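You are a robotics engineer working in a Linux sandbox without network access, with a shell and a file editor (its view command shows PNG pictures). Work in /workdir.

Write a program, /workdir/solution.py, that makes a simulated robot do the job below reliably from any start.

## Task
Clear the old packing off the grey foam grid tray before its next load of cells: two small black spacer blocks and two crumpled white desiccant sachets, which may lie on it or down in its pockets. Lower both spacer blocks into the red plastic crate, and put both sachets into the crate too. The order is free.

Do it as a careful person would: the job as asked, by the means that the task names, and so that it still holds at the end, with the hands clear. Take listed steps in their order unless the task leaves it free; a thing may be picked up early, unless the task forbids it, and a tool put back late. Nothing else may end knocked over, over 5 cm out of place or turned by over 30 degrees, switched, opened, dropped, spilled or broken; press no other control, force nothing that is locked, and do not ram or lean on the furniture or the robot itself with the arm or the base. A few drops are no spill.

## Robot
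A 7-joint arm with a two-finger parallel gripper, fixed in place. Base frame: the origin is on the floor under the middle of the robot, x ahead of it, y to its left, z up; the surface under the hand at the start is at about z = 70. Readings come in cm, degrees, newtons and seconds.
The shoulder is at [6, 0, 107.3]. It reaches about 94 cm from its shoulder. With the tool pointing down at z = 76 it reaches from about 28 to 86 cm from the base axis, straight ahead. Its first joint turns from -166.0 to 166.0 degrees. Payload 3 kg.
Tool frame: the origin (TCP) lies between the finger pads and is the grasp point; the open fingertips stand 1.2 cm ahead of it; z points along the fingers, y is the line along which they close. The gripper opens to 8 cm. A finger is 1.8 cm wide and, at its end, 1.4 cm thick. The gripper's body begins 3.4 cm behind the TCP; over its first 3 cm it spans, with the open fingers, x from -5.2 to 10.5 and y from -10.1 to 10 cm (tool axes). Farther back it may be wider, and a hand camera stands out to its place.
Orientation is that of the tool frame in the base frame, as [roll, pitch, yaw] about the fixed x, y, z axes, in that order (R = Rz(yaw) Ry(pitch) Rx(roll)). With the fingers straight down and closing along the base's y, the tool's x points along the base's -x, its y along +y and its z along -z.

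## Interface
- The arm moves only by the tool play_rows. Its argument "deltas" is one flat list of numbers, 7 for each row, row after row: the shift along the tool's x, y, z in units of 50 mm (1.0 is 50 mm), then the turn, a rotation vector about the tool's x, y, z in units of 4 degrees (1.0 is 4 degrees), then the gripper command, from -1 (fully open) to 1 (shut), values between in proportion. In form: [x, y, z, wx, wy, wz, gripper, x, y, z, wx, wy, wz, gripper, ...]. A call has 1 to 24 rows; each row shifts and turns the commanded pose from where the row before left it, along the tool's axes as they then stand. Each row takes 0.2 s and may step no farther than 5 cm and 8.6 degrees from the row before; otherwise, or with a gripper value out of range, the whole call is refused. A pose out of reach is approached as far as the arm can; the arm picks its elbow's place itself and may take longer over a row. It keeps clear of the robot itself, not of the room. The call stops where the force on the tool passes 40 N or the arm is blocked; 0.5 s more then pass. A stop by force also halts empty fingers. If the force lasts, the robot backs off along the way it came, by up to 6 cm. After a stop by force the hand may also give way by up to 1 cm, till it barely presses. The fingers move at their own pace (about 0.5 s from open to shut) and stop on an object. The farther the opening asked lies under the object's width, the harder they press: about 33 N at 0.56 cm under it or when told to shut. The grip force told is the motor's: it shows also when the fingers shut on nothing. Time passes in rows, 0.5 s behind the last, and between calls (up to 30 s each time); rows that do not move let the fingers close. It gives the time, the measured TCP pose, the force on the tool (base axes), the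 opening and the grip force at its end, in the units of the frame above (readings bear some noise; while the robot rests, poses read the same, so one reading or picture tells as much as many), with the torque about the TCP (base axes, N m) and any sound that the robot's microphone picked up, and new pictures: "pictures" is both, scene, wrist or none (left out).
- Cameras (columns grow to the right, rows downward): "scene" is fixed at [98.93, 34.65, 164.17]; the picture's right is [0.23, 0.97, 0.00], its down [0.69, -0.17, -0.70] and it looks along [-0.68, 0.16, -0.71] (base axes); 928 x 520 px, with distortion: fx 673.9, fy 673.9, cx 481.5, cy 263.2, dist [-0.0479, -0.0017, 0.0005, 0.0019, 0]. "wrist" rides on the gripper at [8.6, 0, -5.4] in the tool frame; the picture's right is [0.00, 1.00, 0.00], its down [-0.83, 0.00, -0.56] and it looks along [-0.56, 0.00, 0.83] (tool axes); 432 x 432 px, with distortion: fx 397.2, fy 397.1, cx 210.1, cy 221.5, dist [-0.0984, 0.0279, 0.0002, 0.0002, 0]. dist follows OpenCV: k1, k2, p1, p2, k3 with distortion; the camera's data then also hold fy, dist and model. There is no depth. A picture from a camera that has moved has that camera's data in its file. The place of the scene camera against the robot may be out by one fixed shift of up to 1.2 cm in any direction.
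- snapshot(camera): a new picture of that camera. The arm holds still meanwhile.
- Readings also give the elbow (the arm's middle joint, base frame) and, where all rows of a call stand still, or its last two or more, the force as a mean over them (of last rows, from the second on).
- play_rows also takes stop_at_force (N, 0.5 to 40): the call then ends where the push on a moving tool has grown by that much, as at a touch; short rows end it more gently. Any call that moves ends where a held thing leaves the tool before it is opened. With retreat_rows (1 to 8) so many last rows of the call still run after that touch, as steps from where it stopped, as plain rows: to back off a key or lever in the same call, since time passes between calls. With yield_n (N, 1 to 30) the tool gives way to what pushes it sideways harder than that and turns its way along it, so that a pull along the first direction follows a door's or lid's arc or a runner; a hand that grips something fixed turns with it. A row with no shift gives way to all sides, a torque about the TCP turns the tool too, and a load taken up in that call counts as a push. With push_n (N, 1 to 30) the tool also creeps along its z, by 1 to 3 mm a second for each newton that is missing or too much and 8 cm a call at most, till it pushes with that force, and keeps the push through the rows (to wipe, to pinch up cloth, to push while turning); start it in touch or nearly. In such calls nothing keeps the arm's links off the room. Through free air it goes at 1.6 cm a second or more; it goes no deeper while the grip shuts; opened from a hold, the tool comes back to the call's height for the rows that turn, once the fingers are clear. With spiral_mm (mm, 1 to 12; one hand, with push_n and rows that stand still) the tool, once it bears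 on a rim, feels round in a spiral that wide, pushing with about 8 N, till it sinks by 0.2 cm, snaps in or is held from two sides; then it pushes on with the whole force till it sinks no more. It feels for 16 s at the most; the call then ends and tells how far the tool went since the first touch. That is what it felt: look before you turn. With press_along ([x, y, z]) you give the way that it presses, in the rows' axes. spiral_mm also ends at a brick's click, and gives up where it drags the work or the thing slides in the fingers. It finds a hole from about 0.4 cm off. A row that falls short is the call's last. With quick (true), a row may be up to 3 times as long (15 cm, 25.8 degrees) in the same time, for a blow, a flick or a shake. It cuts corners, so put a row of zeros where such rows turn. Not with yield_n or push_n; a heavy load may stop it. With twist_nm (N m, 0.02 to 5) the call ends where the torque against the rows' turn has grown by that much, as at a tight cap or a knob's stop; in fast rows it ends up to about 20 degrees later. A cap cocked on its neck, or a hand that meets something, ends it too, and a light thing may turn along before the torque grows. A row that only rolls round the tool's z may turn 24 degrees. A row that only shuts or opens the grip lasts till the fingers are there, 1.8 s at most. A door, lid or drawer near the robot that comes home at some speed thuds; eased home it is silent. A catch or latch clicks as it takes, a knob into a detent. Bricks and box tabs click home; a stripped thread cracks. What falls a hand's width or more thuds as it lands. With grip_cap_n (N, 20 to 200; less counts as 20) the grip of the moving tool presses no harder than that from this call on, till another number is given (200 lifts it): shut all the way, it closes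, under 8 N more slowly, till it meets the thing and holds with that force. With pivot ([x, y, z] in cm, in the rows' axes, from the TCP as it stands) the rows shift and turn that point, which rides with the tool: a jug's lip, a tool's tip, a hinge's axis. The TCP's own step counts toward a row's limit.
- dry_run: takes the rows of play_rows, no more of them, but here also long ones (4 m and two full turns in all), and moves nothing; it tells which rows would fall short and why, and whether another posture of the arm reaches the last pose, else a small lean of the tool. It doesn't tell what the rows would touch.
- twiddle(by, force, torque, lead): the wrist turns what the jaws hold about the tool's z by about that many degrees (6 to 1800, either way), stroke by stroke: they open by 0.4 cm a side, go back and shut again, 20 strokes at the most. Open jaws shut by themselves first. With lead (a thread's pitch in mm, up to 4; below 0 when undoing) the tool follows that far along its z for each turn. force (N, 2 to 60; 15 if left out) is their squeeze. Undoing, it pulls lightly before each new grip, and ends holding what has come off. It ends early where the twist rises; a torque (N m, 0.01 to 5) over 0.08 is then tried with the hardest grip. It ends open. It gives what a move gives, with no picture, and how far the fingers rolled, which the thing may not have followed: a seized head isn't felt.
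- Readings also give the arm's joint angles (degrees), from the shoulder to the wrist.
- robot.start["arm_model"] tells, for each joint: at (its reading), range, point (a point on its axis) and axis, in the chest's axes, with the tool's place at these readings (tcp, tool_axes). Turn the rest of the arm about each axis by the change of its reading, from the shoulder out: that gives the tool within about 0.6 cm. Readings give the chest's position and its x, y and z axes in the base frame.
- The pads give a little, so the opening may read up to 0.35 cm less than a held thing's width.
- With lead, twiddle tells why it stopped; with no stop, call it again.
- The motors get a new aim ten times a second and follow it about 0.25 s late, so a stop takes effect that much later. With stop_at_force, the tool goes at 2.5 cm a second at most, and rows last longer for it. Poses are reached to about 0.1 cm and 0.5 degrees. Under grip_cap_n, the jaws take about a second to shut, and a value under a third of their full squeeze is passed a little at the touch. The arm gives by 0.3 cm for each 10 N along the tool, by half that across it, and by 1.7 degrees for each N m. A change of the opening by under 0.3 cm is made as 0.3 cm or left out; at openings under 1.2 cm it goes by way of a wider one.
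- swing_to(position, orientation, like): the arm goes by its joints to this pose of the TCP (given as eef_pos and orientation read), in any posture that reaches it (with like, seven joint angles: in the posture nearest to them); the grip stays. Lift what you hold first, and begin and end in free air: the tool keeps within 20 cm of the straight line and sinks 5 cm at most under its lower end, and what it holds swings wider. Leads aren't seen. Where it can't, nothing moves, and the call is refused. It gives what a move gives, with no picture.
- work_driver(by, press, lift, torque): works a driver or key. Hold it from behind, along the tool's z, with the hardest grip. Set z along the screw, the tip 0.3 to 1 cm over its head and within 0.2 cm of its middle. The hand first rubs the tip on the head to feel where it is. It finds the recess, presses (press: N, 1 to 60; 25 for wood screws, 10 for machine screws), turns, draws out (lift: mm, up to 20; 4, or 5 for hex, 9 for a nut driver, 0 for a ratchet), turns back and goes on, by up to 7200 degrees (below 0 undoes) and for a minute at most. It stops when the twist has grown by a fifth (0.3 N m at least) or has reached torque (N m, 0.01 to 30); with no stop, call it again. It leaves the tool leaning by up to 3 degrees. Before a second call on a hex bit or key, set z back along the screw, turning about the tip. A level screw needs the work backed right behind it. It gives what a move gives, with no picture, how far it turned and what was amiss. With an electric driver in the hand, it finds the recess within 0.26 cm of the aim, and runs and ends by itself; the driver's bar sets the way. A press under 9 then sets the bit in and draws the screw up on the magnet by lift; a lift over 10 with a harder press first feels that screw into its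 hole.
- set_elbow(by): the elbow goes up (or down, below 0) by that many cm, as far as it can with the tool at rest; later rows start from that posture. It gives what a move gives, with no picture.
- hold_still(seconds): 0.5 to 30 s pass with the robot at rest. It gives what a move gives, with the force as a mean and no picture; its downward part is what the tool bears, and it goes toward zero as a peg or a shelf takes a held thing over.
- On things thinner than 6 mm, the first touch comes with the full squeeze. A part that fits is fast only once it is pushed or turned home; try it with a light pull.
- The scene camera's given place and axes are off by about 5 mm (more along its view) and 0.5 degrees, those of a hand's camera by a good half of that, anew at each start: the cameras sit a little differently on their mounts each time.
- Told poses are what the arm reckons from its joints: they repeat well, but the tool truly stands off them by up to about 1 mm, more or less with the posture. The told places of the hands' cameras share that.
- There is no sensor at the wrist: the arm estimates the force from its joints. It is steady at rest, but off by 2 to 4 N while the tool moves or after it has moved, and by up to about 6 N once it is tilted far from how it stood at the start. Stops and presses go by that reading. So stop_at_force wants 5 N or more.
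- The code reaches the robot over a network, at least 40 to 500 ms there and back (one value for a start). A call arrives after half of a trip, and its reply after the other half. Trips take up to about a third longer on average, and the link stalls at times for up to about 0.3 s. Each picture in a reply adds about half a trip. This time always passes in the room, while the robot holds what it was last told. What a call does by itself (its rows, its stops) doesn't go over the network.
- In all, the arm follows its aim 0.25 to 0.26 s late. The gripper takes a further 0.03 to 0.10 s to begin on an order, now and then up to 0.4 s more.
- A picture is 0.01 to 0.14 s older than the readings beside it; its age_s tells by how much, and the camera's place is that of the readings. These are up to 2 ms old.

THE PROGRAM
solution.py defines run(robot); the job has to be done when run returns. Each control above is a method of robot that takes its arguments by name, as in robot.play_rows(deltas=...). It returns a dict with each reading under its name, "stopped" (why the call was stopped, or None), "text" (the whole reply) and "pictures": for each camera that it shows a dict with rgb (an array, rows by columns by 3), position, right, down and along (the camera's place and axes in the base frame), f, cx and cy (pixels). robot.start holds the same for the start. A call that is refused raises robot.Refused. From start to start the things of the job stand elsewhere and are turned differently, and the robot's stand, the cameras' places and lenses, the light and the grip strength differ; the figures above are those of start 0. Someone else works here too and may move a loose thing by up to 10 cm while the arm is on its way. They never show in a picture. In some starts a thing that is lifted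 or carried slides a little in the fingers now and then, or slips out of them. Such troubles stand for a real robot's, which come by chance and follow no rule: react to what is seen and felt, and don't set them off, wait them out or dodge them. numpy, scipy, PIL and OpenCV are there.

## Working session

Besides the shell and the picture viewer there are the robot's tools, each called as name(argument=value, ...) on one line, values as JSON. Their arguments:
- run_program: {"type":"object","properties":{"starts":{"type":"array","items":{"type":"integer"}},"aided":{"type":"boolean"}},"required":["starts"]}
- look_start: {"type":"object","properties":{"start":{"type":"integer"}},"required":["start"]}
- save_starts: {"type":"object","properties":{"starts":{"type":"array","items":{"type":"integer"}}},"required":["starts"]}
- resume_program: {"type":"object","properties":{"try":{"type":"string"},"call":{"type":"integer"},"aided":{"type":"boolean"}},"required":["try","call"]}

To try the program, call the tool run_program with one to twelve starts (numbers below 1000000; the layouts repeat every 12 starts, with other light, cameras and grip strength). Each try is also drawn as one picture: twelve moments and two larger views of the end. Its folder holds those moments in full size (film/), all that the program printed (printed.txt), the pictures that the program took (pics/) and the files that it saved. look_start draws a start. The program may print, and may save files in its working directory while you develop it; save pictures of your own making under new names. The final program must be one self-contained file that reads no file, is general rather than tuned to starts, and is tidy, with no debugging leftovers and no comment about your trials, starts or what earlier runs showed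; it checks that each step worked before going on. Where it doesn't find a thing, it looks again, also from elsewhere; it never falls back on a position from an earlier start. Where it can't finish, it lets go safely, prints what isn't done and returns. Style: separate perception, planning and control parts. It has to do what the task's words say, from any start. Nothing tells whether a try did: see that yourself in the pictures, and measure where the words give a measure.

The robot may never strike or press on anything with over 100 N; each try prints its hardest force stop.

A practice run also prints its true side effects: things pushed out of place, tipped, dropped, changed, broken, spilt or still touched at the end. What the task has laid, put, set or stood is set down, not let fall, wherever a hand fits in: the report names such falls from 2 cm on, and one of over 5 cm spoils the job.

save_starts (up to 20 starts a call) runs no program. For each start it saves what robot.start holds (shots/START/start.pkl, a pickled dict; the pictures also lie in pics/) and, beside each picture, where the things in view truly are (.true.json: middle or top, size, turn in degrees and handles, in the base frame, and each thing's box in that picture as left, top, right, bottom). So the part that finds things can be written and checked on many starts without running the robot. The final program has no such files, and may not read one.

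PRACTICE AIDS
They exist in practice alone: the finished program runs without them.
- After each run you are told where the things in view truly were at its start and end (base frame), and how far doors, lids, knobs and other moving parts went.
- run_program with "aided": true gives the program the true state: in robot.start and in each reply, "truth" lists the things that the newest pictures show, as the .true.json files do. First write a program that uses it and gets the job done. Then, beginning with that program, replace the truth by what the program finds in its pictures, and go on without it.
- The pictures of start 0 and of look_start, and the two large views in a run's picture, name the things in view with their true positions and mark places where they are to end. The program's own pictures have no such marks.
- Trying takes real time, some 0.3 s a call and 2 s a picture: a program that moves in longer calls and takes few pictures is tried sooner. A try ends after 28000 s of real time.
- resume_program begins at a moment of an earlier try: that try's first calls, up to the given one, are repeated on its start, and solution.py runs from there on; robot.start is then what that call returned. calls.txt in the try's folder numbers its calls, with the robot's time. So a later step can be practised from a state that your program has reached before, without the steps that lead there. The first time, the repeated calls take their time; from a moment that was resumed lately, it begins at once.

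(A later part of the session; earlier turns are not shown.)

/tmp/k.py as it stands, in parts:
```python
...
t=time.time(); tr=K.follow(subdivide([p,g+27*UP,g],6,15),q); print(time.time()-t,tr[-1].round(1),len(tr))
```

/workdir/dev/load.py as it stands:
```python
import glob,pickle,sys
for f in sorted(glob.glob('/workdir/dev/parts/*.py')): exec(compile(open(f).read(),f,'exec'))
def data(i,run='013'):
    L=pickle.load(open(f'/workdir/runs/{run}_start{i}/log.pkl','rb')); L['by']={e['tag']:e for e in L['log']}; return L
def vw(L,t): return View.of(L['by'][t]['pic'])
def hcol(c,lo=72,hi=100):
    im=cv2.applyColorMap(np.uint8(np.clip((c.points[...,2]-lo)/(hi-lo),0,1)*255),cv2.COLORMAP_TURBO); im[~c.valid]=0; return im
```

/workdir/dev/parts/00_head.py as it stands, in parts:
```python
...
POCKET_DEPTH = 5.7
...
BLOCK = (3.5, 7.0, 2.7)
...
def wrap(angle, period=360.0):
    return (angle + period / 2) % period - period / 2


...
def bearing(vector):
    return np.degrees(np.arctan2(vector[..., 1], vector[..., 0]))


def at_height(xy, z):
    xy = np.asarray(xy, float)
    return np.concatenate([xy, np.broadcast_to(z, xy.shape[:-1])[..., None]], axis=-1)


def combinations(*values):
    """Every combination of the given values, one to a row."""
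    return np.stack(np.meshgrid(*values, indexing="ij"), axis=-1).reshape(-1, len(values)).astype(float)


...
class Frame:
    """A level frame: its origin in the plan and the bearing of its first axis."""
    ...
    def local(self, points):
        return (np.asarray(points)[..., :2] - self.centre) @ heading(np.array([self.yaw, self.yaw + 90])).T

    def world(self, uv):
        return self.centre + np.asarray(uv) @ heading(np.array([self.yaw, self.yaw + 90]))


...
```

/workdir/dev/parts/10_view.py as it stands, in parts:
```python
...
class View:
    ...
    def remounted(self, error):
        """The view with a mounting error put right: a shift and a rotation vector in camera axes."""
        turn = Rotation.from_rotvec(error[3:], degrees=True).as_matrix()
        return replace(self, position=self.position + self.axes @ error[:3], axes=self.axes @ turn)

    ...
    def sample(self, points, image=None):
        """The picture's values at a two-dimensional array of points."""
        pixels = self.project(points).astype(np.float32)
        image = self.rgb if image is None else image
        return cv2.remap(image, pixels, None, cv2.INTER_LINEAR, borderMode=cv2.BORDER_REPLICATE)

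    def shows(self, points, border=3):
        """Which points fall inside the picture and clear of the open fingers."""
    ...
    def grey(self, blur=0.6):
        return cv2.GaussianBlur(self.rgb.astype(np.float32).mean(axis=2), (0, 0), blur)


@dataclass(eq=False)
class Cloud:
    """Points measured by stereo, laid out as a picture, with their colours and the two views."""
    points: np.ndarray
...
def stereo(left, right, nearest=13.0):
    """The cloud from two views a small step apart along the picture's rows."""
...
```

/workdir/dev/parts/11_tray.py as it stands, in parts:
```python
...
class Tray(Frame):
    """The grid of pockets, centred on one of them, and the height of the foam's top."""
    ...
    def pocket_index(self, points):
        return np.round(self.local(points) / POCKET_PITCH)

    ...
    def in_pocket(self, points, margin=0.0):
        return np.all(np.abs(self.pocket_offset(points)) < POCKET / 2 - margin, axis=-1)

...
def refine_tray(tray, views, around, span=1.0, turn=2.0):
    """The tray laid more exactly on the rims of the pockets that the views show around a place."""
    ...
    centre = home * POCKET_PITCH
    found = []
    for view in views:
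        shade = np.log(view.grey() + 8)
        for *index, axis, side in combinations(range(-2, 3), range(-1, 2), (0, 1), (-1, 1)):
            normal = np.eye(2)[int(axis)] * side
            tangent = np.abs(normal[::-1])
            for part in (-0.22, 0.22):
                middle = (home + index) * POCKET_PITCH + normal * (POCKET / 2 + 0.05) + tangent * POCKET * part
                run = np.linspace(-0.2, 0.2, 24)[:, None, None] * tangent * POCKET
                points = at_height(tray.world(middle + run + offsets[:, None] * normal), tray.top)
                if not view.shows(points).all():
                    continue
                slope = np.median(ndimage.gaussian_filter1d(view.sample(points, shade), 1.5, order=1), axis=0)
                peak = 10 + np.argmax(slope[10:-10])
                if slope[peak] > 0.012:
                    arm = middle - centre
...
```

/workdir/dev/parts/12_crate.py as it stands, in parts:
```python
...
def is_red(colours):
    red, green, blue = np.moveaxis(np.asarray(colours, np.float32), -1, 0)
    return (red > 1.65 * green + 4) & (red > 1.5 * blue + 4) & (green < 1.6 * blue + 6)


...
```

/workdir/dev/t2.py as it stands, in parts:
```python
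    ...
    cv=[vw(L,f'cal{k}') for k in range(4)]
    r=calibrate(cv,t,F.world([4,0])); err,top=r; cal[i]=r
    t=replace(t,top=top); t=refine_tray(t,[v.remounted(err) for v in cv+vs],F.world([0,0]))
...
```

```bash
cd /workdir; cat > dev/t3.py <<'EOF'
exec(open('/workdir/dev/load.py').read())
np.set_printoptions(precision=2,suppress=True,linewidth=200)
cal=pickle.load(open('dev/cal.pkl','rb'))
ims=[]
for i in (4,9):
    L=data(i); F=Frame(L['origin'],L['yaw']); err,top=cal[i]
    row=[]
    for n in ['cal0','cal1','cal2']:
        v=vw(L,n).remounted(err)
        U,V=np.meshgrid(np.arange(-6,10,.035),np.arange(-11,13.5,.035))
        im=v.sample(at_height(F.world(np.stack([U,V],-1)),top))[...,::-1].copy()
        for cu in (0,12.46):
          for cv_ in (0,20.85):
            for su in (-1,1):
              for sv in(-1,1):
                for a in np.linspace(0,1,4):
                  for p in ((su*3.9,sv*9*a),(su*3.9*a,sv*9)):
                    cv2.circle(im,(int(round((cu+p[0]+6)/.035)),int(round((cv_+p[1]+11)/.035))),1,(0,0,255),-1)
        row.append(im)
    ims.append(np.hstack(row))
cv2.imwrite('dev/sheet.png',np.vstack(ims))
EOF
python dev/t3.py
```

```text
(no output)
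```

View /workdir/dev/sheet.png

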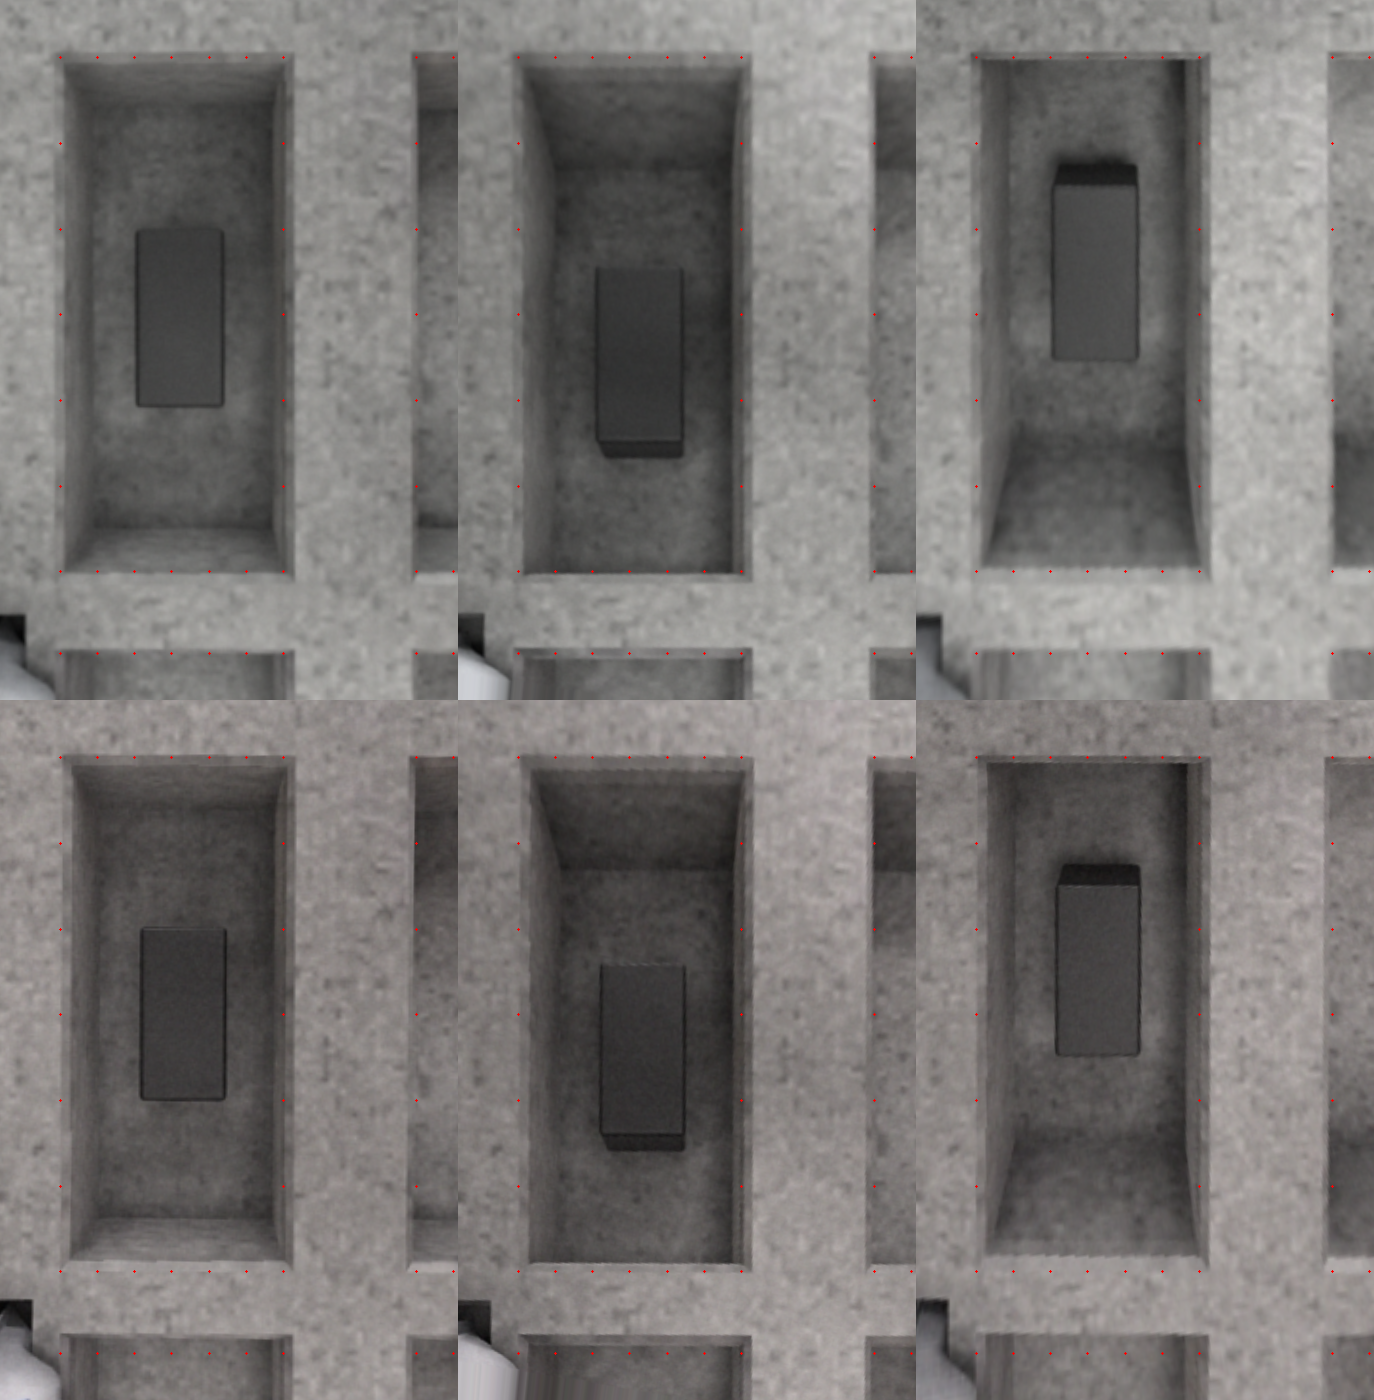

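```bash
cd /workdir; sed -i 's/normal \* (POCKET \/ 2 + 0.05)/normal * (POCKET \/ 2 + 0.15)/' dev/parts/11_tray.py; sed -i "s/r=calibrate(cv,t,/r=calibrate(cv+vs,t,/" dev/t2.py; python dev/t2.py; python - <<'EOF'
import json
for i in range(12):
    T=json.load(open(f'/workdir/shots/{i}/pics/000_scene.true.json'))['things']; print(i,sorted({(t['name'][:6],tuple(t['size'])) for t in T}))
EOF
```

```text
0 [ 0.18 -0.15  0.   -0.41] [-0.02 -0.25 -0.49 -0.41] cal [-0.01  0.12 -0.35  0.1   0.05 -0.25] [ 0.08 -0.2   0.1   0.03] 1.4
   crate [-1.39 -0.65  0.21] [ 0.11 -0.29 -0.12] None
1 [ 0.29 -0.18  0.    0.41] [ 0.2  -0.32 -0.52  0.41] cal [ 0.14 -0.33  0.34  0.15  0.09 -0.34] [-0.09 -0.09 -0.02 -0.12] 1.4
   crate [-0.87 -1.3  -0.1 ] [-0.08 -0.17 -0.05] [-0.05 -1.3  -0.05]
2 [-0.42  0.1   0.    0.06] [-0.5  -0.14 -0.13  0.06] cal [ 0.24 -0.01  0.14 -0.18 -0.27 -0.16] [-0.2  -0.11  0.26 -0.14] 1.4
   crate [-0.44 -0.   -0.23] [-0.42 -0.1  -0.04] [-0.45 -0.    0.03]
4 [-0.19  0.22  0.   -0.1 ] [-0.06 -0.01 -0.31 -0.1 ] cal [ 0.19  0.05  0.27 -0.19 -0.29 -0.17] [ 0.13 -0.05 -0.06 -0.07] 1.3
   crate [-2.79  0.61  0.09] [-0.16 -0.1  -0.07] [-0.18  0.61 -0.05]
5 [-0.52 -0.21  0.   -0.24] [-0.63 -0.5  -0.15 -0.24] cal [-0.13  0.25 -0.12 -0.44  0.58  0.12] [-0.11 -0.14 -0.26 -0.06] 1.3
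   crate [1.64 0.76 0.26] [-0.06 -0.22  0.05] [-0.03  0.77 -0.12]
7 [-0.01 -0.54  0.   -0.61] [ 0.09 -0.75  0.34 -0.61] cal [ 0.18  0.17 -0.44  0.09  0.27  0.23] [-0.13 -0.29 -0.13  0.07] 1.3
   crate [ 0.3  -0.11  0.16] [-0.2  -0.23 -0.08] [-0.28  0.02 -0.2 ]
8 [ 0.16 -0.24  0.   -0.21] [-0.04 -0.18 -0.36 -0.21] cal [-0.03 -0.19 -0.12 -0.09 -0.01 -0.17] [-0.15 -0.21 -0.21 -0.1 ] 1.3
   crate [ 0.27  0.9  -0.56] [ 0.01 -0.09  0.1 ] [0.04 0.9  0.06]
9 [-0.13 -0.38  0.   -0.51] [-0.3  -0.4  -0.28 -0.51] cal [ 0.2   0.21 -0.43 -0.13  0.01 -0.12] [ 0.03 -0.19  0.05 -0.05] 1.3
   crate [ 0.48  0.59 -0.89] [-0.04 -0.15 -0.04] [3.94 0.03 0.06]
10 [-0.52 -0.49  0.   -0.28] [-0.57 -0.65 -0.31 -0.28] cal [ 0.33  0.15 -0.17 -0.23  0.15  0.13] [-0.27 -0.21 -0.14 -0.12] 1.4
   crate [-0.19 -0.19 -0.42] [-0.42 -0.28 -0.07] [-0.44 -0.23 -0.09]
11 [-0.45  0.25  0.   -0.04] [-0.49 -0.09 -0.15 -0.04] cal [-0.26  0.51  0.32  0.11  0.19 -0.18] [-0.17 -0.16  0.04 -0.03] 1.3
   crate [ 0.34  1.73 -0.36] [ 0.04 -0.38  0.19] [0.09 1.73 0.05]
18 [-0.19 -0.19  0.    0.52] [-0.28 -0.5  -0.07  0.52] cal [ 0.01 -0.13  0.54 -0.31  0.38  0.19] [-0.03 -0.21 -0.17 -0.07] 1.3
   crate [-1.76  0.4   0.51] [ 0.15 -0.74 -0.14] [ 0.16  0.4  -0.05]
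0 [('desicc', (7.1, 11.4, 10.0)), ('desicc', (7.5, 11.4, 8.6)), ('reject', (36.2, 26.2)), ('spacer', (3.5, 7.0, 2.7))]
1 [('desicc', (7.1, 11.4, 10.0)), ('desicc', (7.5, 11.4, 8.6)), ('reject', (36.2, 26.2)), ('spacer', (3.5, 7.0, 2.7))]
2 [('desicc', (7.1, 11.4, 10.0)), ('desicc', (7.5, 11.4, 8.6)), ('reject', (36.2, 26.2)), ('spacer', (3.5, 7.0, 2.7))]
3 [('desicc', (7.1, 11.4, 10.0)), ('desicc', (7.5, 11.4, 8.6)), ('reject', (36.2, 26.2)), ('spacer', (3.5, 7.0, 2.7))]
4 [('desicc', (7.1, 11.4, 10.0)), ('desicc', (7.5, 11.4, 8.6)), ('reject', (36.2, 26.2)), ('spacer', (3.5, 7.0, 2.7))]
5 [('desicc', (7.1, 11.4, 10.0)), ('desicc', (7.5, 11.4, 8.6)), ('reject', (36.2, 26.2)), ('reject', (40.0, 30.0, 17.0)), ('spacer', (3.5, 7.0, 2.7))]
6 [('desicc', (7.1, 11.4, 10.0)), ('desicc', (7.5, 11.4, 8.6)), ('reject', (36.2, 26.2)), ('spacer', (3.5, 7.0, 2.7))]
7 [('desicc', (7.1, 11.4, 10.0)), ('desicc', (7.5, 11.4, 8.6)), ('reject', (36.2, 26.2)), ('spacer', (3.5, 7.0, 2.7))]
8 [('desicc', (7.1, 11.4, 10.0)), ('desicc', (7.5, 11.4, 8.6)), ('reject', (36.2, 26.2)), ('spacer', (3.5, 7.0, 2.7))]
9 [('desicc', (7.1, 11.4, 10.0)), ('desicc', (7.5, 11.4, 8.6)), ('reject', (36.2, 26.2)), ('spacer', (3.5, 7.0, 2.7))]
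10 [('desicc', (7.1, 11.4, 10.0)), ('desicc', (7.5, 11.4, 8.6)), ('reject', (36.2, 26.2)), ('spacer', (3.5, 7.0, 2.7))]
11 [('desicc', (7.1, 11.4, 10.0)), ('desicc', (7.5, 11.4, 8.6)), ('reject', (36.2, 26.2)), ('reject', (40.0, 30.0, 17.0)), ('spacer', (3.5, 7.0, 2.7))]
```

```bash
cd /workdir; cat > dev/parts/13_things.py <<'EOF'
@dataclass(frozen=True, eq=False)
class Block(Frame):
    """A block at rest: its size along the frame's axes and upward, and the level under it."""
    size: tuple
    base: float
    score: float = 0.0
    kind = "block"

    @property
    def top(self):
        return self.base + self.size[2]

    @property
    def points(self):
        ticks = [np.linspace(-side / 2, side / 2, int(side / 0.25) + 1) for side in self.size[:2]]
        return at_height(self.world(combinations(*ticks)), self.top)


@dataclass(frozen=True, eq=False)
class Sachet(Frame):
    """A sachet: its long direction and the points seen on it."""
    points: np.ndarray
    kind = "sachet"

    @property
    def top(self):
        return float(np.percentile(self.points[:, 2], 99))


def outline_scores(views, centre, radius, level, size, yaws, cell):
    """For each yaw, the places tried and how much each looks like a block's top of this size on this level."""
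    ticks = cell * np.arange(-int((radius + 4.5) / cell), int((radius + 4.5) / cell) + 1)
    grid = np.stack(np.meshgrid(ticks, ticks), axis=-1)
    plan = at_height(centre + grid, level)
    flats = []
    for view in views:
        colours = view.sample(plan, cv2.GaussianBlur(view.rgb.astype(np.float32), (0, 0), 0.7))
        flats.append(np.dstack([np.log(colours.mean(axis=2) + 10), view.shows(plan), is_red(colours)]).astype(np.float32))
    cells = lambda length: 2 * int(length / cell / 2) + 1
    inner = (cells(size[0] - 0.9), cells(size[1] - 0.9))
    for yaw in yaws:
        turn = cv2.getRotationMatrix2D((len(ticks) // 2,) * 2, float(yaw), 1.0)
        total = 0.0
        for flat in flats:
            shade, shown, red = cv2.split(cv2.warpAffine(flat, turn, flat.shape[:2]))
            mean = cv2.blur(shade, inner)
            rough = np.sqrt(np.maximum(cv2.blur(shade * shade, inner) - mean * mean, 0))
            sides = []
            for axis in (0, 1):
                along = (lambda n: (1, n)) if axis == 0 else (lambda n: (n, 1))
                slope = ndimage.gaussian_filter1d(cv2.blur(shade, along(cells(1.0))), max(0.6, 0.07 / cell), 1 - axis, order=1)
                strength = np.abs(slope) * 0.2 / cell
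                edge = cv2.blur(strength / (strength + 0.05) * shown, along(cells(0.9 * size[1 - axis])))
                sides += [np.roll(edge, sign * round((size[axis] / 2 - 0.04) / cell), 1 - axis) for sign in (-1, 1)]
            total += np.prod(sides, axis=0) ** 0.25 - np.maximum(rough - 0.05, 0) - cv2.blur(red, inner)
        near = np.linalg.norm(grid, axis=-1) <= radius
        yield yaw, Frame(centre, yaw).world(grid[near]), total[near] / len(flats)


def sharpen_block(views, block, radius=0.5, turn=8.0):
    """The best match for a block's top close to where it is thought to be."""
    for cell, span, yaws in ((0.1, radius, np.arange(-turn, turn + 1, 2.0)), (0.04, 0.2, np.arange(-1.5, 1.6, 0.5))):
        results = outline_scores(views, block.centre, span, block.top, block.size, block.yaw + yaws, cell)
        block = max((replace(block, centre=places[scores.argmax()], yaw=yaw, score=float(scores.max()))
                     for yaw, places, scores in results), key=lambda match: match.score)
    return block


def find_blocks(views, centre, radius, supports):
    """Blocks around a place. Supports are pairs of a level and a test of where things can rest on it."""
    width, length, height = BLOCK
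    matches = []
    for base, rests in supports:
        for size in ((width, length, height), (height, length, width), (height, width, length)):
            for yaw, places, scores in outline_scores(views, centre, radius, base + size[2], size, range(0, 180, 9), 0.2):
                good = np.flatnonzero(scores > 0.2)
                corners = Frame(np.zeros(2), yaw).world(combinations((-0.5, 0.5), (-0.5, 0.5)) * size[:2])
                good = good[rests(places[good], places[good, None] + corners)]
                matches += [Block(places[k], yaw, size, base, float(scores[k])) for k in good]
    blocks = []
    for match in sorted(matches, key=lambda block: -block.score):
        if len(blocks) < 6 and all(np.linalg.norm(match.centre - other.centre) > 3.0 for other in blocks):
            blocks.append(match)
    return [sharpen_block(views, block) for block in blocks]


EOF
cat > dev/t4.py <<'EOF'
exec(open('/workdir/dev/load.py').read())
import time
np.set_printoptions(precision=2,suppress=True,linewidth=200)
cal=pickle.load(open('dev/cal.pkl','rb'))
def tr(e,name):
    T=e['truth']; T=T['things'] if isinstance(T,dict) else T; return [t for t in T if name in t['name']]
for i in (0,2,4,7,8,9,10,18):
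    L=data(i); F=Frame(L['origin'],L['yaw']); err,top=cal[i]; tray=Tray(F.centre,F.yaw,top)
    sup=[(top-POCKET_DEPTH,lambda c,k:tray.in_pocket(c,1)&tray.in_pocket(k,-.4).all(1)),(top,lambda c,k:~tray.in_pocket(c,0.3))]
    for tags,c,r in [(['surAL','surAR'],(3,8),22),(['block1L','block1R'],(0,41.7),10),(['again0'],(0,0),10),(['hover0'],(0,0),7),(['hover1'],(0,41.7),7)]:
        if tags[0] not in L['by']: continue
        t0=time.time(); bs=find_blocks([vw(L,n).remounted(err) for n in tags],F.world(c),r,sup); T=tr(L['by'][tags[0]],'block')
        out=[]
        for b in bs[:3]:
            t=min(T,key=lambda t:np.linalg.norm(t['centre'][:2]-b.centre)); d=F.local(b.centre)-F.local(np.array(t['centre']))
            out.append(f"{b.score:.2f} "+(f"OK{d}{wrap(b.yaw-t['yaw'],180):.1f}" if np.linalg.norm(d)<.7 and b.size==BLOCK else f"x{F.local(b.centre).round()} {b.size[2]}@{b.base:.0f}"))
        print(i,tags[0],round(time.time()-t0,1),' | '.join(out))
EOF
python dev/t4.py
```

```text
0 surAL 2.4 0.58 x[-0.  0.] 3.5@74 | 0.54 x[14.  7.] 7.0@74 | 0.49 x[10. 13.] 7.0@74
0 block1L 1.1 0.71 OK[0.13 0.11]-0.5 | 0.48 x[ 2. 36.] 7.0@74 | 0.47 x[ 2. 47.] 7.0@74
0 again0 0.6 0.63 x[-4. -3.] 7.0@80 | 0.64 x[-4.  4.] 7.0@80 | 0.75 OK[0.2  0.04]-0.5
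0 hover0 0.4 0.77 OK[0.14 0.06]0.5 | 0.32 x[-2.  3.] 7.0@74 | 0.38 x[2. 3.] 3.5@74
0 hover1 0.4 0.81 OK[0.2  0.04]0.5 | 0.32 x[-1. 45.] 7.0@74 | 0.33 x[-1. 39.] 3.5@74
2 surAL 2.1 0.57 x[-0.  0.] 3.5@74 | 0.51 x[14. 13.] 7.0@74 | 0.50 x[ 7. 13.] 7.0@80
2 block1L 1.0 0.57 x[-0. 42.] 3.5@74 | 0.46 x[ 2. 47.] 7.0@74 | 0.45 x[ 1. 35.] 7.0@74
2 again0 0.6 0.75 x[-4.  2.] 7.0@80 | 0.54 x[ 0. -3.] 3.5@74 | 0.59 x[-4. -1.] 7.0@80
2 hover0 0.4 0.78 OK[-0.05  0.18]1.0 | 0.56 x[-1.  4.] 2.7@74 | 0.45 x[-1.  1.] 7.0@74
2 hover1 0.4 0.73 OK[-0.27  0.15]1.0 | 0.34 x[-2. 44.] 7.0@74 | 0.35 x[ 2. 45.] 3.5@74
4 surAL 2.1 0.58 x[-0.  0.] 3.5@74 | 0.54 x[14.  7.] 7.0@74 | 0.50 x[ 8. 13.] 7.0@80
4 block1L 1.0 0.52 x[-0. 42.] 3.5@74 | 0.49 x[-1. 47.] 7.0@74 | 0.48 x[ 2. 36.] 7.0@74
4 again0 0.6 0.70 x[-4. -4.] 7.0@80 | 0.69 x[-4.  4.] 7.0@80 | 0.72 x[-4.  0.] 7.0@80
4 hover0 0.4 0.76 OK[0.04 0.1 ]0.0 | 0.42 x[0. 4.] 2.7@74 | 0.35 x[ 2. -3.] 3.5@74
4 hover1 0.4 0.73 OK[-0.    0.07]-0.5 | 0.43 x[-0. 45.] 2.7@74 | 0.35 x[ 2. 39.] 3.5@74
7 surAL 2.2 0.48 x[-0.  0.] 3.5@74 | 0.51 x[ 7. 13.] 7.0@80 | 0.54 x[-0. 13.] 3.5@74
7 block1L 0.9 0.78 OK[0.17 0.07]-0.5 | 0.50 x[-1. 47.] 7.0@74 | 0.53 x[-6. 45.] 7.0@80
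7 again0 0.6 0.65 x[-4. -3.] 7.0@80 | 0.71 x[-4.  0.] 7.0@80 | 0.80 OK[ 0.06 -0.04]-0.5
7 hover0 0.4 0.73 OK[-0.04 -0.16]0.0 | 0.33 x[-2.  3.] 7.0@74 | 0.31 x[2. 4.] 3.5@74
7 hover1 0.4 0.78 OK[ 0.07 -0.05]0.0 | 0.30 x[-1. 45.] 3.5@74 | 0.36 x[ 3. 42.] 3.5@74
8 surAL 2.3 0.56 x[-0.  0.] 3.5@74 | 0.53 x[14.  7.] 7.0@74 | 0.50 x[2. 7.] 7.0@74
8 block1L 1.0 0.54 x[-0. 42.] 3.5@74 | 0.48 x[ 2. 47.] 7.0@74 | 0.47 x[-7. 45.] 7.0@80
8 again0 0.6 0.70 x[-4. -4.] 7.0@80 | 0.53 x[-0. -0.] 3.5@74 | 0.69 x[-4.  0.] 7.0@80
8 hover0 0.4 0.75 OK[-0.06 -0.1 ]0.0 | 0.35 x[-0.  4.] 2.7@74 | 0.33 x[2. 2.] 3.5@74
8 hover1 0.5 0.76 OK[-0.1  -0.12]0.0 | 0.34 x[ 2. 39.] 3.5@74 | 0.34 x[-1. 44.] 7.0@74
9 surAL 2.3 0.75 OK[0.2  0.02]0.0 | 0.57 x[14.  7.] 7.0@74 | 0.50 x[10. 13.] 7.0@74
9 block1L 0.9 0.73 OK[0.14 0.12]0.0 | 0.49 x[ 2. 47.] 7.0@74 | 0.49 x[ 2. 36.] 7.0@74
9 again0 0.6 0.68 x[-4. -4.] 7.0@80 | 0.68 x[-4.  4.] 7.0@80 | 0.75 OK[-0.06  0.12]0.0
9 hover0 0.4 0.78 OK[-0.    0.04]0.0 | 0.38 x[-1.  3.] 7.0@74 | 0.36 x[2. 3.] 3.5@74
9 hover1 0.4 0.78 OK[-0.04  0.12]0.0 | 0.41 x[-1. 44.] 7.0@74 | 0.31 x[-1. 39.] 3.5@74
10 surAL 2.3 0.63 OK[-0.04  0.16]0.0 | 0.55 x[ 7. 13.] 7.0@80 | 0.53 x[-6. 15.] 3.5@80
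10 block1L 0.9 0.70 OK[-0.03  0.01]0.5 | 0.48 x[-1. 36.] 2.7@74 | 0.49 x[-7. 41.] 7.0@80
10 again0 0.6 0.63 x[-4. -3.] 7.0@80 | 0.77 OK[-0.14 -0.08]0.0 | 0.64 x[-4.  4.] 7.0@80
10 hover0 0.4 0.70 OK[-0.2   0.04]-1.0 | 0.37 x[-1.  3.] 7.0@74 | 0.38 x[2. 4.] 3.5@74
10 hover1 0.4 0.77 OK[-0.2  -0.08]-0.5 | 0.37 x[-1. 45.] 7.0@74 | 0.37 x[ 3. 41.] 3.5@74
18 surAL 2.2 0.70 OK[0.16 0.14]0.0 | 0.56 x[10. 13.] 7.0@74 | 0.52 x[-8. 14.] 7.0@80
18 block1L 0.9 0.48 x[-0. 42.] 3.5@74 | 0.50 x[-6. 41.] 7.0@80 | 0.47 x[ 2. 48.] 7.0@74
18 again0 0.6 0.71 x[-4. -3.] 7.0@80 | 0.72 x[-4.  4.] 7.0@80 | 0.75 OK[0.06 0.06]0.0
18 hover0 0.3 0.69 OK[ 0.   -0.06]0.0 | 0.32 x[0. 3.] 2.7@74 | 0.33 x[3. 0.] 3.5@74
18 hover1 0.4 0.79 OK[ 0.   -0.06]0.0 | 0.34 x[-1. 44.] 7.0@74 | 0.35 x[ 2. 45.] 3.5@74
```

```bash
cd /workdir; python - <<'EOF'
p='dev/parts/13_things.py'; s=open(p).read()
s=s[:s.index('def outline_scores')]+'''def visible(view, tray, points):
    """Which points the view shows, allowing for the walls of the pockets."""
    rise = (tray.top - points[..., 2:]) / (view.position[2] - points[..., 2:])
    exits = points + (view.position - points) * rise
    over_pocket = tray.in_pocket(exits, -0.1) & np.all(tray.pocket_index(exits) == tray.pocket_index(points), axis=-1)
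    return view.shows(points) & ((rise[..., 0] <= 0) | over_pocket)


def outline_scores(views, tray, block, radius, yaws, cell):
    """For each yaw, the places tried around a block and how much each looks like its top."""
    count = int((radius + 4.5) / cell)
    ticks = cell * np.arange(-count, count + 1)
    grid = np.stack(np.meshgrid(ticks, ticks), axis=-1)
    near = np.linalg.norm(grid, axis=-1) <= radius
    plan = at_height(block.centre + grid, block.top)
    flats = []
    for view in views:
        colours = view.sample(plan, cv2.GaussianBlur(view.rgb.astype(np.float32), (0, 0), 0.7))
        shade = np.log(colours.mean(axis=2) / view.brightness() + 0.06)
        shown = ndimage.minimum_filter(visible(view, tray, plan), 2 * round(0.15 / cell) + 1)
        flats.append(np.dstack([shade, shown, is_red(colours)]).astype(np.float32))

    def average(values, shown, across, along):
        box = tuple(2 * int(length / cell / 2) + 1 for length in (across, along))
        share = cv2.blur(shown, box)
        return cv2.blur(values * shown, box) / np.maximum(share, 1e-3), share

    def edges(shade, shown, width, length):
        slope = ndimage.gaussian_filter1d(average(shade, shown, 0, 1.0)[0], max(0.6, 0.07 / cell), axis=1, order=1)
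        strength = np.abs(slope) / cell
        edge, share = average(strength / (strength + 0.25), shown, 0, 0.9 * length)
        edge = 0.4 + (edge - 0.4) * np.minimum(2 * share, 1)
        shift = round((width / 2 - 0.04) / cell)
        return np.roll(edge, shift, axis=1) * np.roll(edge, -shift, axis=1)

    width, length = block.size[:2]
    for yaw in yaws:
        turn = cv2.getRotationMatrix2D((count, count), float(yaw), 1.0)
        total = 0.0
        for flat in flats:
            shade, shown, red = cv2.split(cv2.warpAffine(flat, turn, flat.shape[:2]))
            mean, share = average(shade, shown, width - 0.9, length - 0.9)
            rough = np.sqrt(np.abs(average(shade * shade, shown, width - 0.9, length - 0.9)[0] - mean * mean))
            outline = np.abs(edges(shade, shown, width, length) * edges(shade.T, shown.T, length, width).T) ** 0.25
            total += (outline - np.maximum(rough - 0.05, 0) - 2 * np.maximum(mean + 0.15, 0)
                      - average(red, shown, width - 0.9, length - 0.9)[0] - np.maximum(0.4 - share, 0))
        yield yaw, Frame(block.centre, yaw).world(grid[near]), total[near] / len(flats)


def sharpen_block(views, tray, block):
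    """The best match for a block's top close to where it is thought to be."""
    for cell, radius, turns in ((0.1, 0.5, np.arange(-6, 7, 2.0)), (0.04, 0.2, np.arange(-1.5, 1.6, 0.75))):
        block = max((replace(block, centre=places[scores.argmax()], yaw=yaw, score=float(scores.max()))
                     for yaw, places, scores in outline_scores(views, tray, block, radius, block.yaw + turns, cell)),
                    key=lambda match: match.score)
    return block


def side_brightness(views, tray, block):
    """How bright the block's visible sides are against the picture; a real block's are nearly black."""
    values = []
    for axis, sign in combinations((0, 1), (-1, 1)):
        normal = np.eye(2)[int(axis)] * sign
        spots = combinations(np.linspace(-0.35, 0.35, 9), np.linspace(0.25, 0.75, 5))
        points = at_height(block.world((normal / 2 + spots[:, :1] * normal[::-1]) * block.size[:2]),
                           block.base + spots[:, 1] * block.size[2])[None]
        for view in views:
            eye = view.position - points.mean(axis=(0, 1))
            if block.local(view.position) @ normal - block.size[int(axis)] / 2 > 0.15 * np.linalg.norm(eye):
                values.extend(view.sample(points, view.grey())[visible(view, tray, points)] / view.brightness())
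    return np.percentile(values, 70) if len(values) > 15 else None


def find_blocks(views, tray, centre, radius, supports):
    """Blocks around a place. Supports are pairs of a level and a test of where a thing can rest on it."""
    width, length, height = BLOCK
    matches = []
    for base, rests in supports:
        for size in ((width, length, height), (height, length, width), (height, width, length)):
            peaks = []
            for yaw, places, scores in outline_scores(views, tray, Block(centre, 0, size, base), radius, range(0, 180, 9), 0.2):
                good = np.flatnonzero(scores > 0.42)
                corners = Frame(np.zeros(2), yaw).world(combinations((-0.5, 0.5), (-0.5, 0.5)) * size[:2])
                good = good[rests(places[good], places[good, None] + corners)]
                peaks += [Block(places[k], yaw, size, base, float(scores[k])) for k in good]
            for peak in best_apart(peaks, 1.5)[:5]:
                if (side_brightness(views, tray, peak) or 0) < 0.5:
                    matches.append(sharpen_block(views, tray, peak))
    return matches


def best_apart(blocks, distance):
    kept = []
    for block in sorted(blocks, key=lambda block: -block.score):
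        if all(np.linalg.norm(block.centre - other.centre) > distance for other in kept):
            kept.append(block)
    return kept


'''
open(p,'w').write(s)
p='dev/parts/10_view.py'; s=open(p).read()
s=s.replace('''(0, 0), blur)
''','''(0, 0), blur)

    def brightness(self):
        """The level of the picture's well lit parts."""
        return float(np.percentile(self.rgb[::4, ::4].mean(axis=2), 85))
''')
open(p,'w').write(s)
p='dev/t4.py'; s=open(p).read()
s=s.replace("bs=find_blocks([vw(L,n).remounted(err) for n in tags],F.world(c),r,sup);","V=[vw(L,n).remounted(err) for n in tags]; tray=refine_tray(tray,V,F.world(c)); bs=sorted(find_blocks(V,tray,F.world(c),r,sup),key=lambda b:-b.score);")
s=s.replace('''f"{b.score:.2f} "+''','''f"{b.score:.2f}/{side_brightness(V,tray,b) or 0:.2f} "+''').replace("OK{d}{wrap(b.yaw-t['yaw'],180):.1f}","OK{np.linalg.norm(d):.2f}").replace("(0,2,4,7,8,9,10,18)","(0,2,4,7,8,18)")
open(p,'w').write(s)
EOF
python dev/t4.py
```

```text
0 surAL 2.0 0.72/0.33 OK0.24 | 0.59/0.35 x[-0.  0.] 3.5@74 | 0.54/0.46 x[14. 13.] 7.0@74
0 block1L 1.0 0.72/0.24 OK0.18 | 0.53/0.26 x[ 0. 42.] 3.5@74 | 0.53/0.45 x[-3. 37.] 7.0@74
0 again0 0.7 0.75/0.20 OK0.20 | 0.64/0.50 x[-2. -5.] 7.0@74 | 0.62/0.28 x[-1. -1.] 7.0@74
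0 hover0 0.5 0.78/0.00 OK0.15 | 0.56/0.31 x[-1.  2.] 7.0@74 | 0.53/0.46 x[-0. -3.] 7.0@74
0 hover1 0.5 0.81/0.00 OK0.20 | 0.64/0.00 x[-3. 41.] 7.0@74 | 0.55/0.28 x[-0. 41.] 7.0@74
2 surAL 2.0 0.68/0.35 OK0.08 | 0.57/0.37 x[-0.  0.] 3.5@74 | 0.52/0.00 x[ 9. 13.] 7.0@74
2 block1L 0.9 0.74/0.22 OK0.15 | 0.57/0.24 x[-0. 42.] 3.5@74 | 0.47/0.43 x[-1. 37.] 7.0@74
2 again0 0.7 0.76/0.19 OK0.10 | 0.58/0.32 x[-1. -3.] 7.0@74 | 0.54/0.21 x[ 0. -3.] 3.5@74
2 hover0 0.5 0.61/0.00 x[-1.  4.] 2.7@74 | 0.59/0.00 x[-3. -2.] 7.0@74 | 0.54/0.00 x[-2.  4.] 3.5@74
2 hover1 0.4 0.60/0.00 x[-4. 42.] 7.0@74 | 0.54/0.00 x[-2. 35.] 3.5@74 | 0.49/0.31 x[-0. 40.] 7.0@74
4 surAL 1.7 0.69/0.32 OK0.24 | 0.58/0.36 x[-0.  0.] 3.5@74
4 block1L 0.9 0.75/0.23 OK0.10 | 0.52/0.24 x[-0. 42.] 3.5@74 | 0.48/0.32 x[-1. 43.] 7.0@74
4 again0 0.7 0.67/0.20 OK0.17 | 0.64/0.38 x[-2.  1.] 7.0@74 | 0.59/0.38 x[-3. -4.] 7.0@74
4 hover0 0.4 0.77/0.00 OK0.13 | 0.49/0.30 x[-1. -2.] 7.0@74 | 0.45/0.00 x[-1. -0.] 3.5@74
4 hover1 0.5 0.73/0.78 OK0.11 | 0.49/0.50 x[ 2. 39.] 3.5@74 | 0.49/0.53 x[-1. 39.] 7.0@74
7 surAL 2.1 0.70/0.32 OK0.07 | 0.52/0.00 x[10. 13.] 7.0@74 | 0.50/0.44 x[14. 13.] 7.0@74
7 block1L 0.9 0.77/0.25 OK0.19 | 0.46/0.25 x[-0. 42.] 3.5@74 | 0.43/0.45 x[ 2. 36.] 7.0@74
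7 again0 0.7 0.80/0.23 OK0.07 | 0.57/0.40 x[-1.  1.] 7.0@74 | 0.56/0.00 x[-3.  4.] 7.0@74
7 hover0 0.5 0.76/0.00 OK0.18 | 0.61/0.00 x[-3. -0.] 7.0@74 | 0.51/0.27 x[ 0. -2.] 7.0@74
7 hover1 0.6 0.72/0.00 OK0.16 | 0.60/0.46 x[-3. 40.] 3.5@80 | 0.59/0.28 x[ 0. 41.] 7.0@74
8 surAL 1.9 0.78/0.34 OK0.10 | 0.56/0.35 x[-0.  0.] 3.5@74 | 0.46/0.00 x[-1.  6.] 2.7@74
8 block1L 0.9 0.81/0.22 OK0.19 | 0.56/0.23 x[-0. 42.] 3.5@74 | 0.51/0.31 x[-1. 40.] 7.0@74
8 again0 0.8 0.78/0.19 OK0.19 | 0.70/0.34 x[-2.  1.] 7.0@74 | 0.62/0.00 x[-5.  4.] 3.5@80
8 hover0 0.4 0.72/0.00 OK0.14 | 0.51/0.32 x[-0. -1.] 7.0@74 | 0.36/0.00 x[-0. -1.] 3.5@74
8 hover1 0.5 0.61/0.00 OK0.22 | 0.58/0.00 x[-1. 39.] 7.0@74 | 0.52/0.26 x[-1. 41.] 7.0@74
18 surAL 2.0 0.70/0.40 OK0.21 | 0.56/0.00 x[10. 13.] 7.0@74 | 0.53/0.43 x[14. 13.] 7.0@74
18 block1L 1.1 0.74/0.25 OK0.06 | 0.55/0.30 x[-1. 43.] 7.0@74 | 0.48/0.28 x[-0. 42.] 3.5@74
18 again0 0.6 0.75/0.21 OK0.08 | 0.66/0.35 x[-2.  1.] 7.0@74 | 0.56/0.00 x[-3.  4.] 7.0@74
18 hover0 0.5 0.56/0.00 x[-3. -0.] 7.0@74 | 0.49/0.30 x[-0. -1.] 7.0@74 | 0.48/0.30 x[-0.  1.] 7.0@74
18 hover1 0.5 0.80/0.00 OK0.06 | 0.63/0.00 x[-4. 42.] 7.0@74 | 0.57/0.28 x[-0. 41.] 7.0@74
```

```bash
cd /workdir; python - <<'EOF'
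p='dev/parts/13_things.py'; s=open(p).read()
s=s.replace("return np.percentile(values, 70) if len(values) > 15 else None","return np.percentile(values, 70) if len(values) > 15 else 0.4")
s=s.replace('''                if (side_brightness(views, tray, peak) or 0) < 0.5:
                    matches.append(sharpen_block(views, tray, peak))
    return matches
''','''                if side_brightness(views, tray, peak) < 0.55:
                    match = sharpen_block(views, tray, peak)
                    doubt = 0.5 * max(side_brightness(views, tray, match) - 0.35, 0) + 0.12 * (size[2] == length)
                    matches.append(replace(match, score=match.score - doubt))
    return [block for block in best_apart(matches, 5.0) if block.score > 0.5]
''')
s+='''def find_sachets(cloud, ground, top):
    """Pale, blue-printed lumps that stand proud of the ground, a function that gives its height."""
    points, colours = cloud.points[cloud.valid], cloud.colours[cloud.valid]
    red = is_red(colours)
    shade = colours.mean(axis=1) / cloud.views[0].brightness()
    lit = ~red & (shade > 0.6)
    if lit.sum() < 200:
        return []
    balanced = colours / np.median(colours[lit], axis=0)
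    printed = balanced[:, 2] > 1.2 * balanced[:, 0]
    raised = ~red & (shade > 0.35) & (points[:, 2] > ground(points) + 0.9) & (points[:, 2] < top + 13.5)
    if raised.sum() < 200:
        return []
    points, shade, printed, cell = points[raised], shade[raised], printed[raised], 0.4
    cells = tuple(((points[:, :2] - points[:, :2].min(axis=0)) / cell + 4).astype(int).T)
    counts = np.zeros([index.max() + 5 for index in cells])
    np.add.at(counts, cells, 1)
    solid = ndimage.binary_opening(ndimage.binary_closing(counts >= 3, iterations=2), iterations=2)
    labels, count = ndimage.label(solid)
    sachets = []
    for label in range(1, count + 1):
        mine = ndimage.binary_dilation(labels == label, iterations=2)[cells]
        area = np.sum(labels == label) * cell ** 2
        if 15 < area < 220 and np.median(shade[mine]) > 0.55 and 0.015 < printed[mine].mean() < 0.45:
            spread = np.cov(np.argwhere(labels == label).T)
            frame = Frame(np.zeros(2), float(bearing(np.linalg.eigh(spread)[1][:, 1])))
            middle = np.percentile(frame.local(points[mine]), (2, 98), axis=0).mean(axis=0)
            sachets.append(Sachet(frame.world(middle), frame.yaw, points[mine]))
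    return sachets


'''
open(p,'w').write(s)
EOF
cat > dev/t5.py <<'EOF'
exec(open('/workdir/dev/load.py').read())
np.set_printoptions(precision=1,suppress=True,linewidth=200)
cal=pickle.load(open('dev/cal.pkl','rb'))
def tr(e,name):
    T=e['truth']; T=T['things'] if isinstance(T,dict) else T; return [t for t in T if name in t['name']]
keep={}
for i in (0,1,2,4,7,8,9,10,11,18):
    L=data(i); F=Frame(L['origin'],L['yaw']); err,top=cal[i]; tray=Tray(F.centre,F.yaw,top); out=[]
    for n in ['surA','surB','crate','sachet0','sachet1','block0','block1']:
        if n+'L' not in L['by']: continue
        c=stereo(vw(L,n+'L').remounted(err),vw(L,n+'R').remounted(err))
        S=find_sachets(c,lambda p:tray.height(p,0.6),top); T=tr(L['by'][n+'L'],'sachet')
        o=[]
        for s in S:
            t=min(T,key=lambda t:np.linalg.norm(t['centre'][:2]-s.centre)) if T else dict(centre=[0,0,0],foot_top_z=[0,0])
            o.append(f"{F.local(s.centre)-F.local(np.array(t['centre']))}{wrap(s.yaw-F.yaw-90,180):.0f}/{s.top-t['foot_top_z'][1]:.1f}")
            if n[:3]=='sac': keep.setdefault(n,[]).append(np.c_[F.local(s.points)-F.local(np.array(t['centre'])),s.points[:,2]])
        if o or n[:2] in('su','sa'): out.append(n[:2]+n[-1]+':'+','.join(o))
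    print(i,' '.join(out))
im=np.full((800,1500,3),255,np.uint8)
for r,n in enumerate(['sachet0','sachet1']):
    P=np.vstack(keep[n][:6])[::3]
    for k,(lo,hi) in enumerate([(-6,-3),(-3,-1),(-1,1),(1,3),(3,6)]):
        Q=P[(P[:,1]>lo)&(P[:,1]<hi)]
        ox,oy=150+k*300,380+r*400
        for x in range(-4,5,2): cv2.line(im,(ox+x*30,oy),(ox+x*30,oy-360),(220,220,220),1)
        for z in range(78,91,2): cv2.line(im,(ox-130,oy-(z-78)*30),(ox+130,oy-(z-78)*30),(220,220,220),1); cv2.putText(im,str(z),(ox-148,oy-(z-78)*30),0,.4,(0,0,0))
        X=np.clip(ox+Q[:,0]*30,0,1499).astype(int); Y=np.clip(oy-(Q[:,2]-78)*30,0,799).astype(int); im[Y,X]=(200,0,0)
cv2.imwrite('dev/sheet.png',im)
EOF
python dev/t5.py
```

```text
0 suA:[-0.1 -0.7]8/-0.7 suB:[ 0.2 -0.8]-7/-1.3 sa0:[ 0.1 -0.4]-8/-0.2 sa1:[-1.5  4.3]17/-0.6
1 suA:[-0.4 -0.5]3/-0.6 suB:[-0.  -0.3]-11/-0.9 sa0:[-0.1 -0.7]-5/-0.7
2 suA:[-0.8 -0.3]8/-0.9 suB:[-0.2  0.1]1/0.7 sa0:[-1.2  0.1]39/4.7 sa1:[ 0.  -0.2]-4/-0.4
4 suA:[-0.3 -0.2]7/-0.8 suB:[ 0.1 -0.3]-12/-0.5 sa0:[-0.  -0.6]-13/-0.8 sa1:[-2.   4.9]16/-0.3
7 suA:[-0.3 -0.3]15/-1.1 suB:[-0.1 -0.1]-6/-0.1 sa0:[ 0.1 -0.7]-6/0.0 sa1:[ 0.4 -0.4]-12/-0.1
8 suA:[-0.2 -0.3]5/-1.0 suB:[-0.2 -0.3]-9/-0.1 sa0:[-0.2 -0.2]2/-1.3 sa1:[ 0.1 -0.5]-11/-0.6
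9 suA:[-0.1 -0.2]3/-0.6 suB:[ 0.1 -0.5]-14/-0.4 sa0:[ 0.1 -0.5]-8/-0.5 sa1:[ 0.3 -0.3]-8/-0.5
10 suA:[-1.9 -6. ]-16/-0.4 suB:[ 0.1 -1.4]9/-1.4 sa0:[-0.  -0.4]-1/-0.2 sa1:[ 0.2 -0.3]-8/-0.7
11 suA:[-0.2 -0.3]6/-1.0 suB:[ 0.1 -0.4]-9/-0.8 sa0:[-0.2  0.1]6/-1.1 sa1:[-0.2 -0.3]-7/-0.3
18 suA:[-0.  -0.3]7/-1.3 sa0:[-0.4 -0.3]13/-1.2 sa1:[ 0.3 -0.4]-11/-0.5
```

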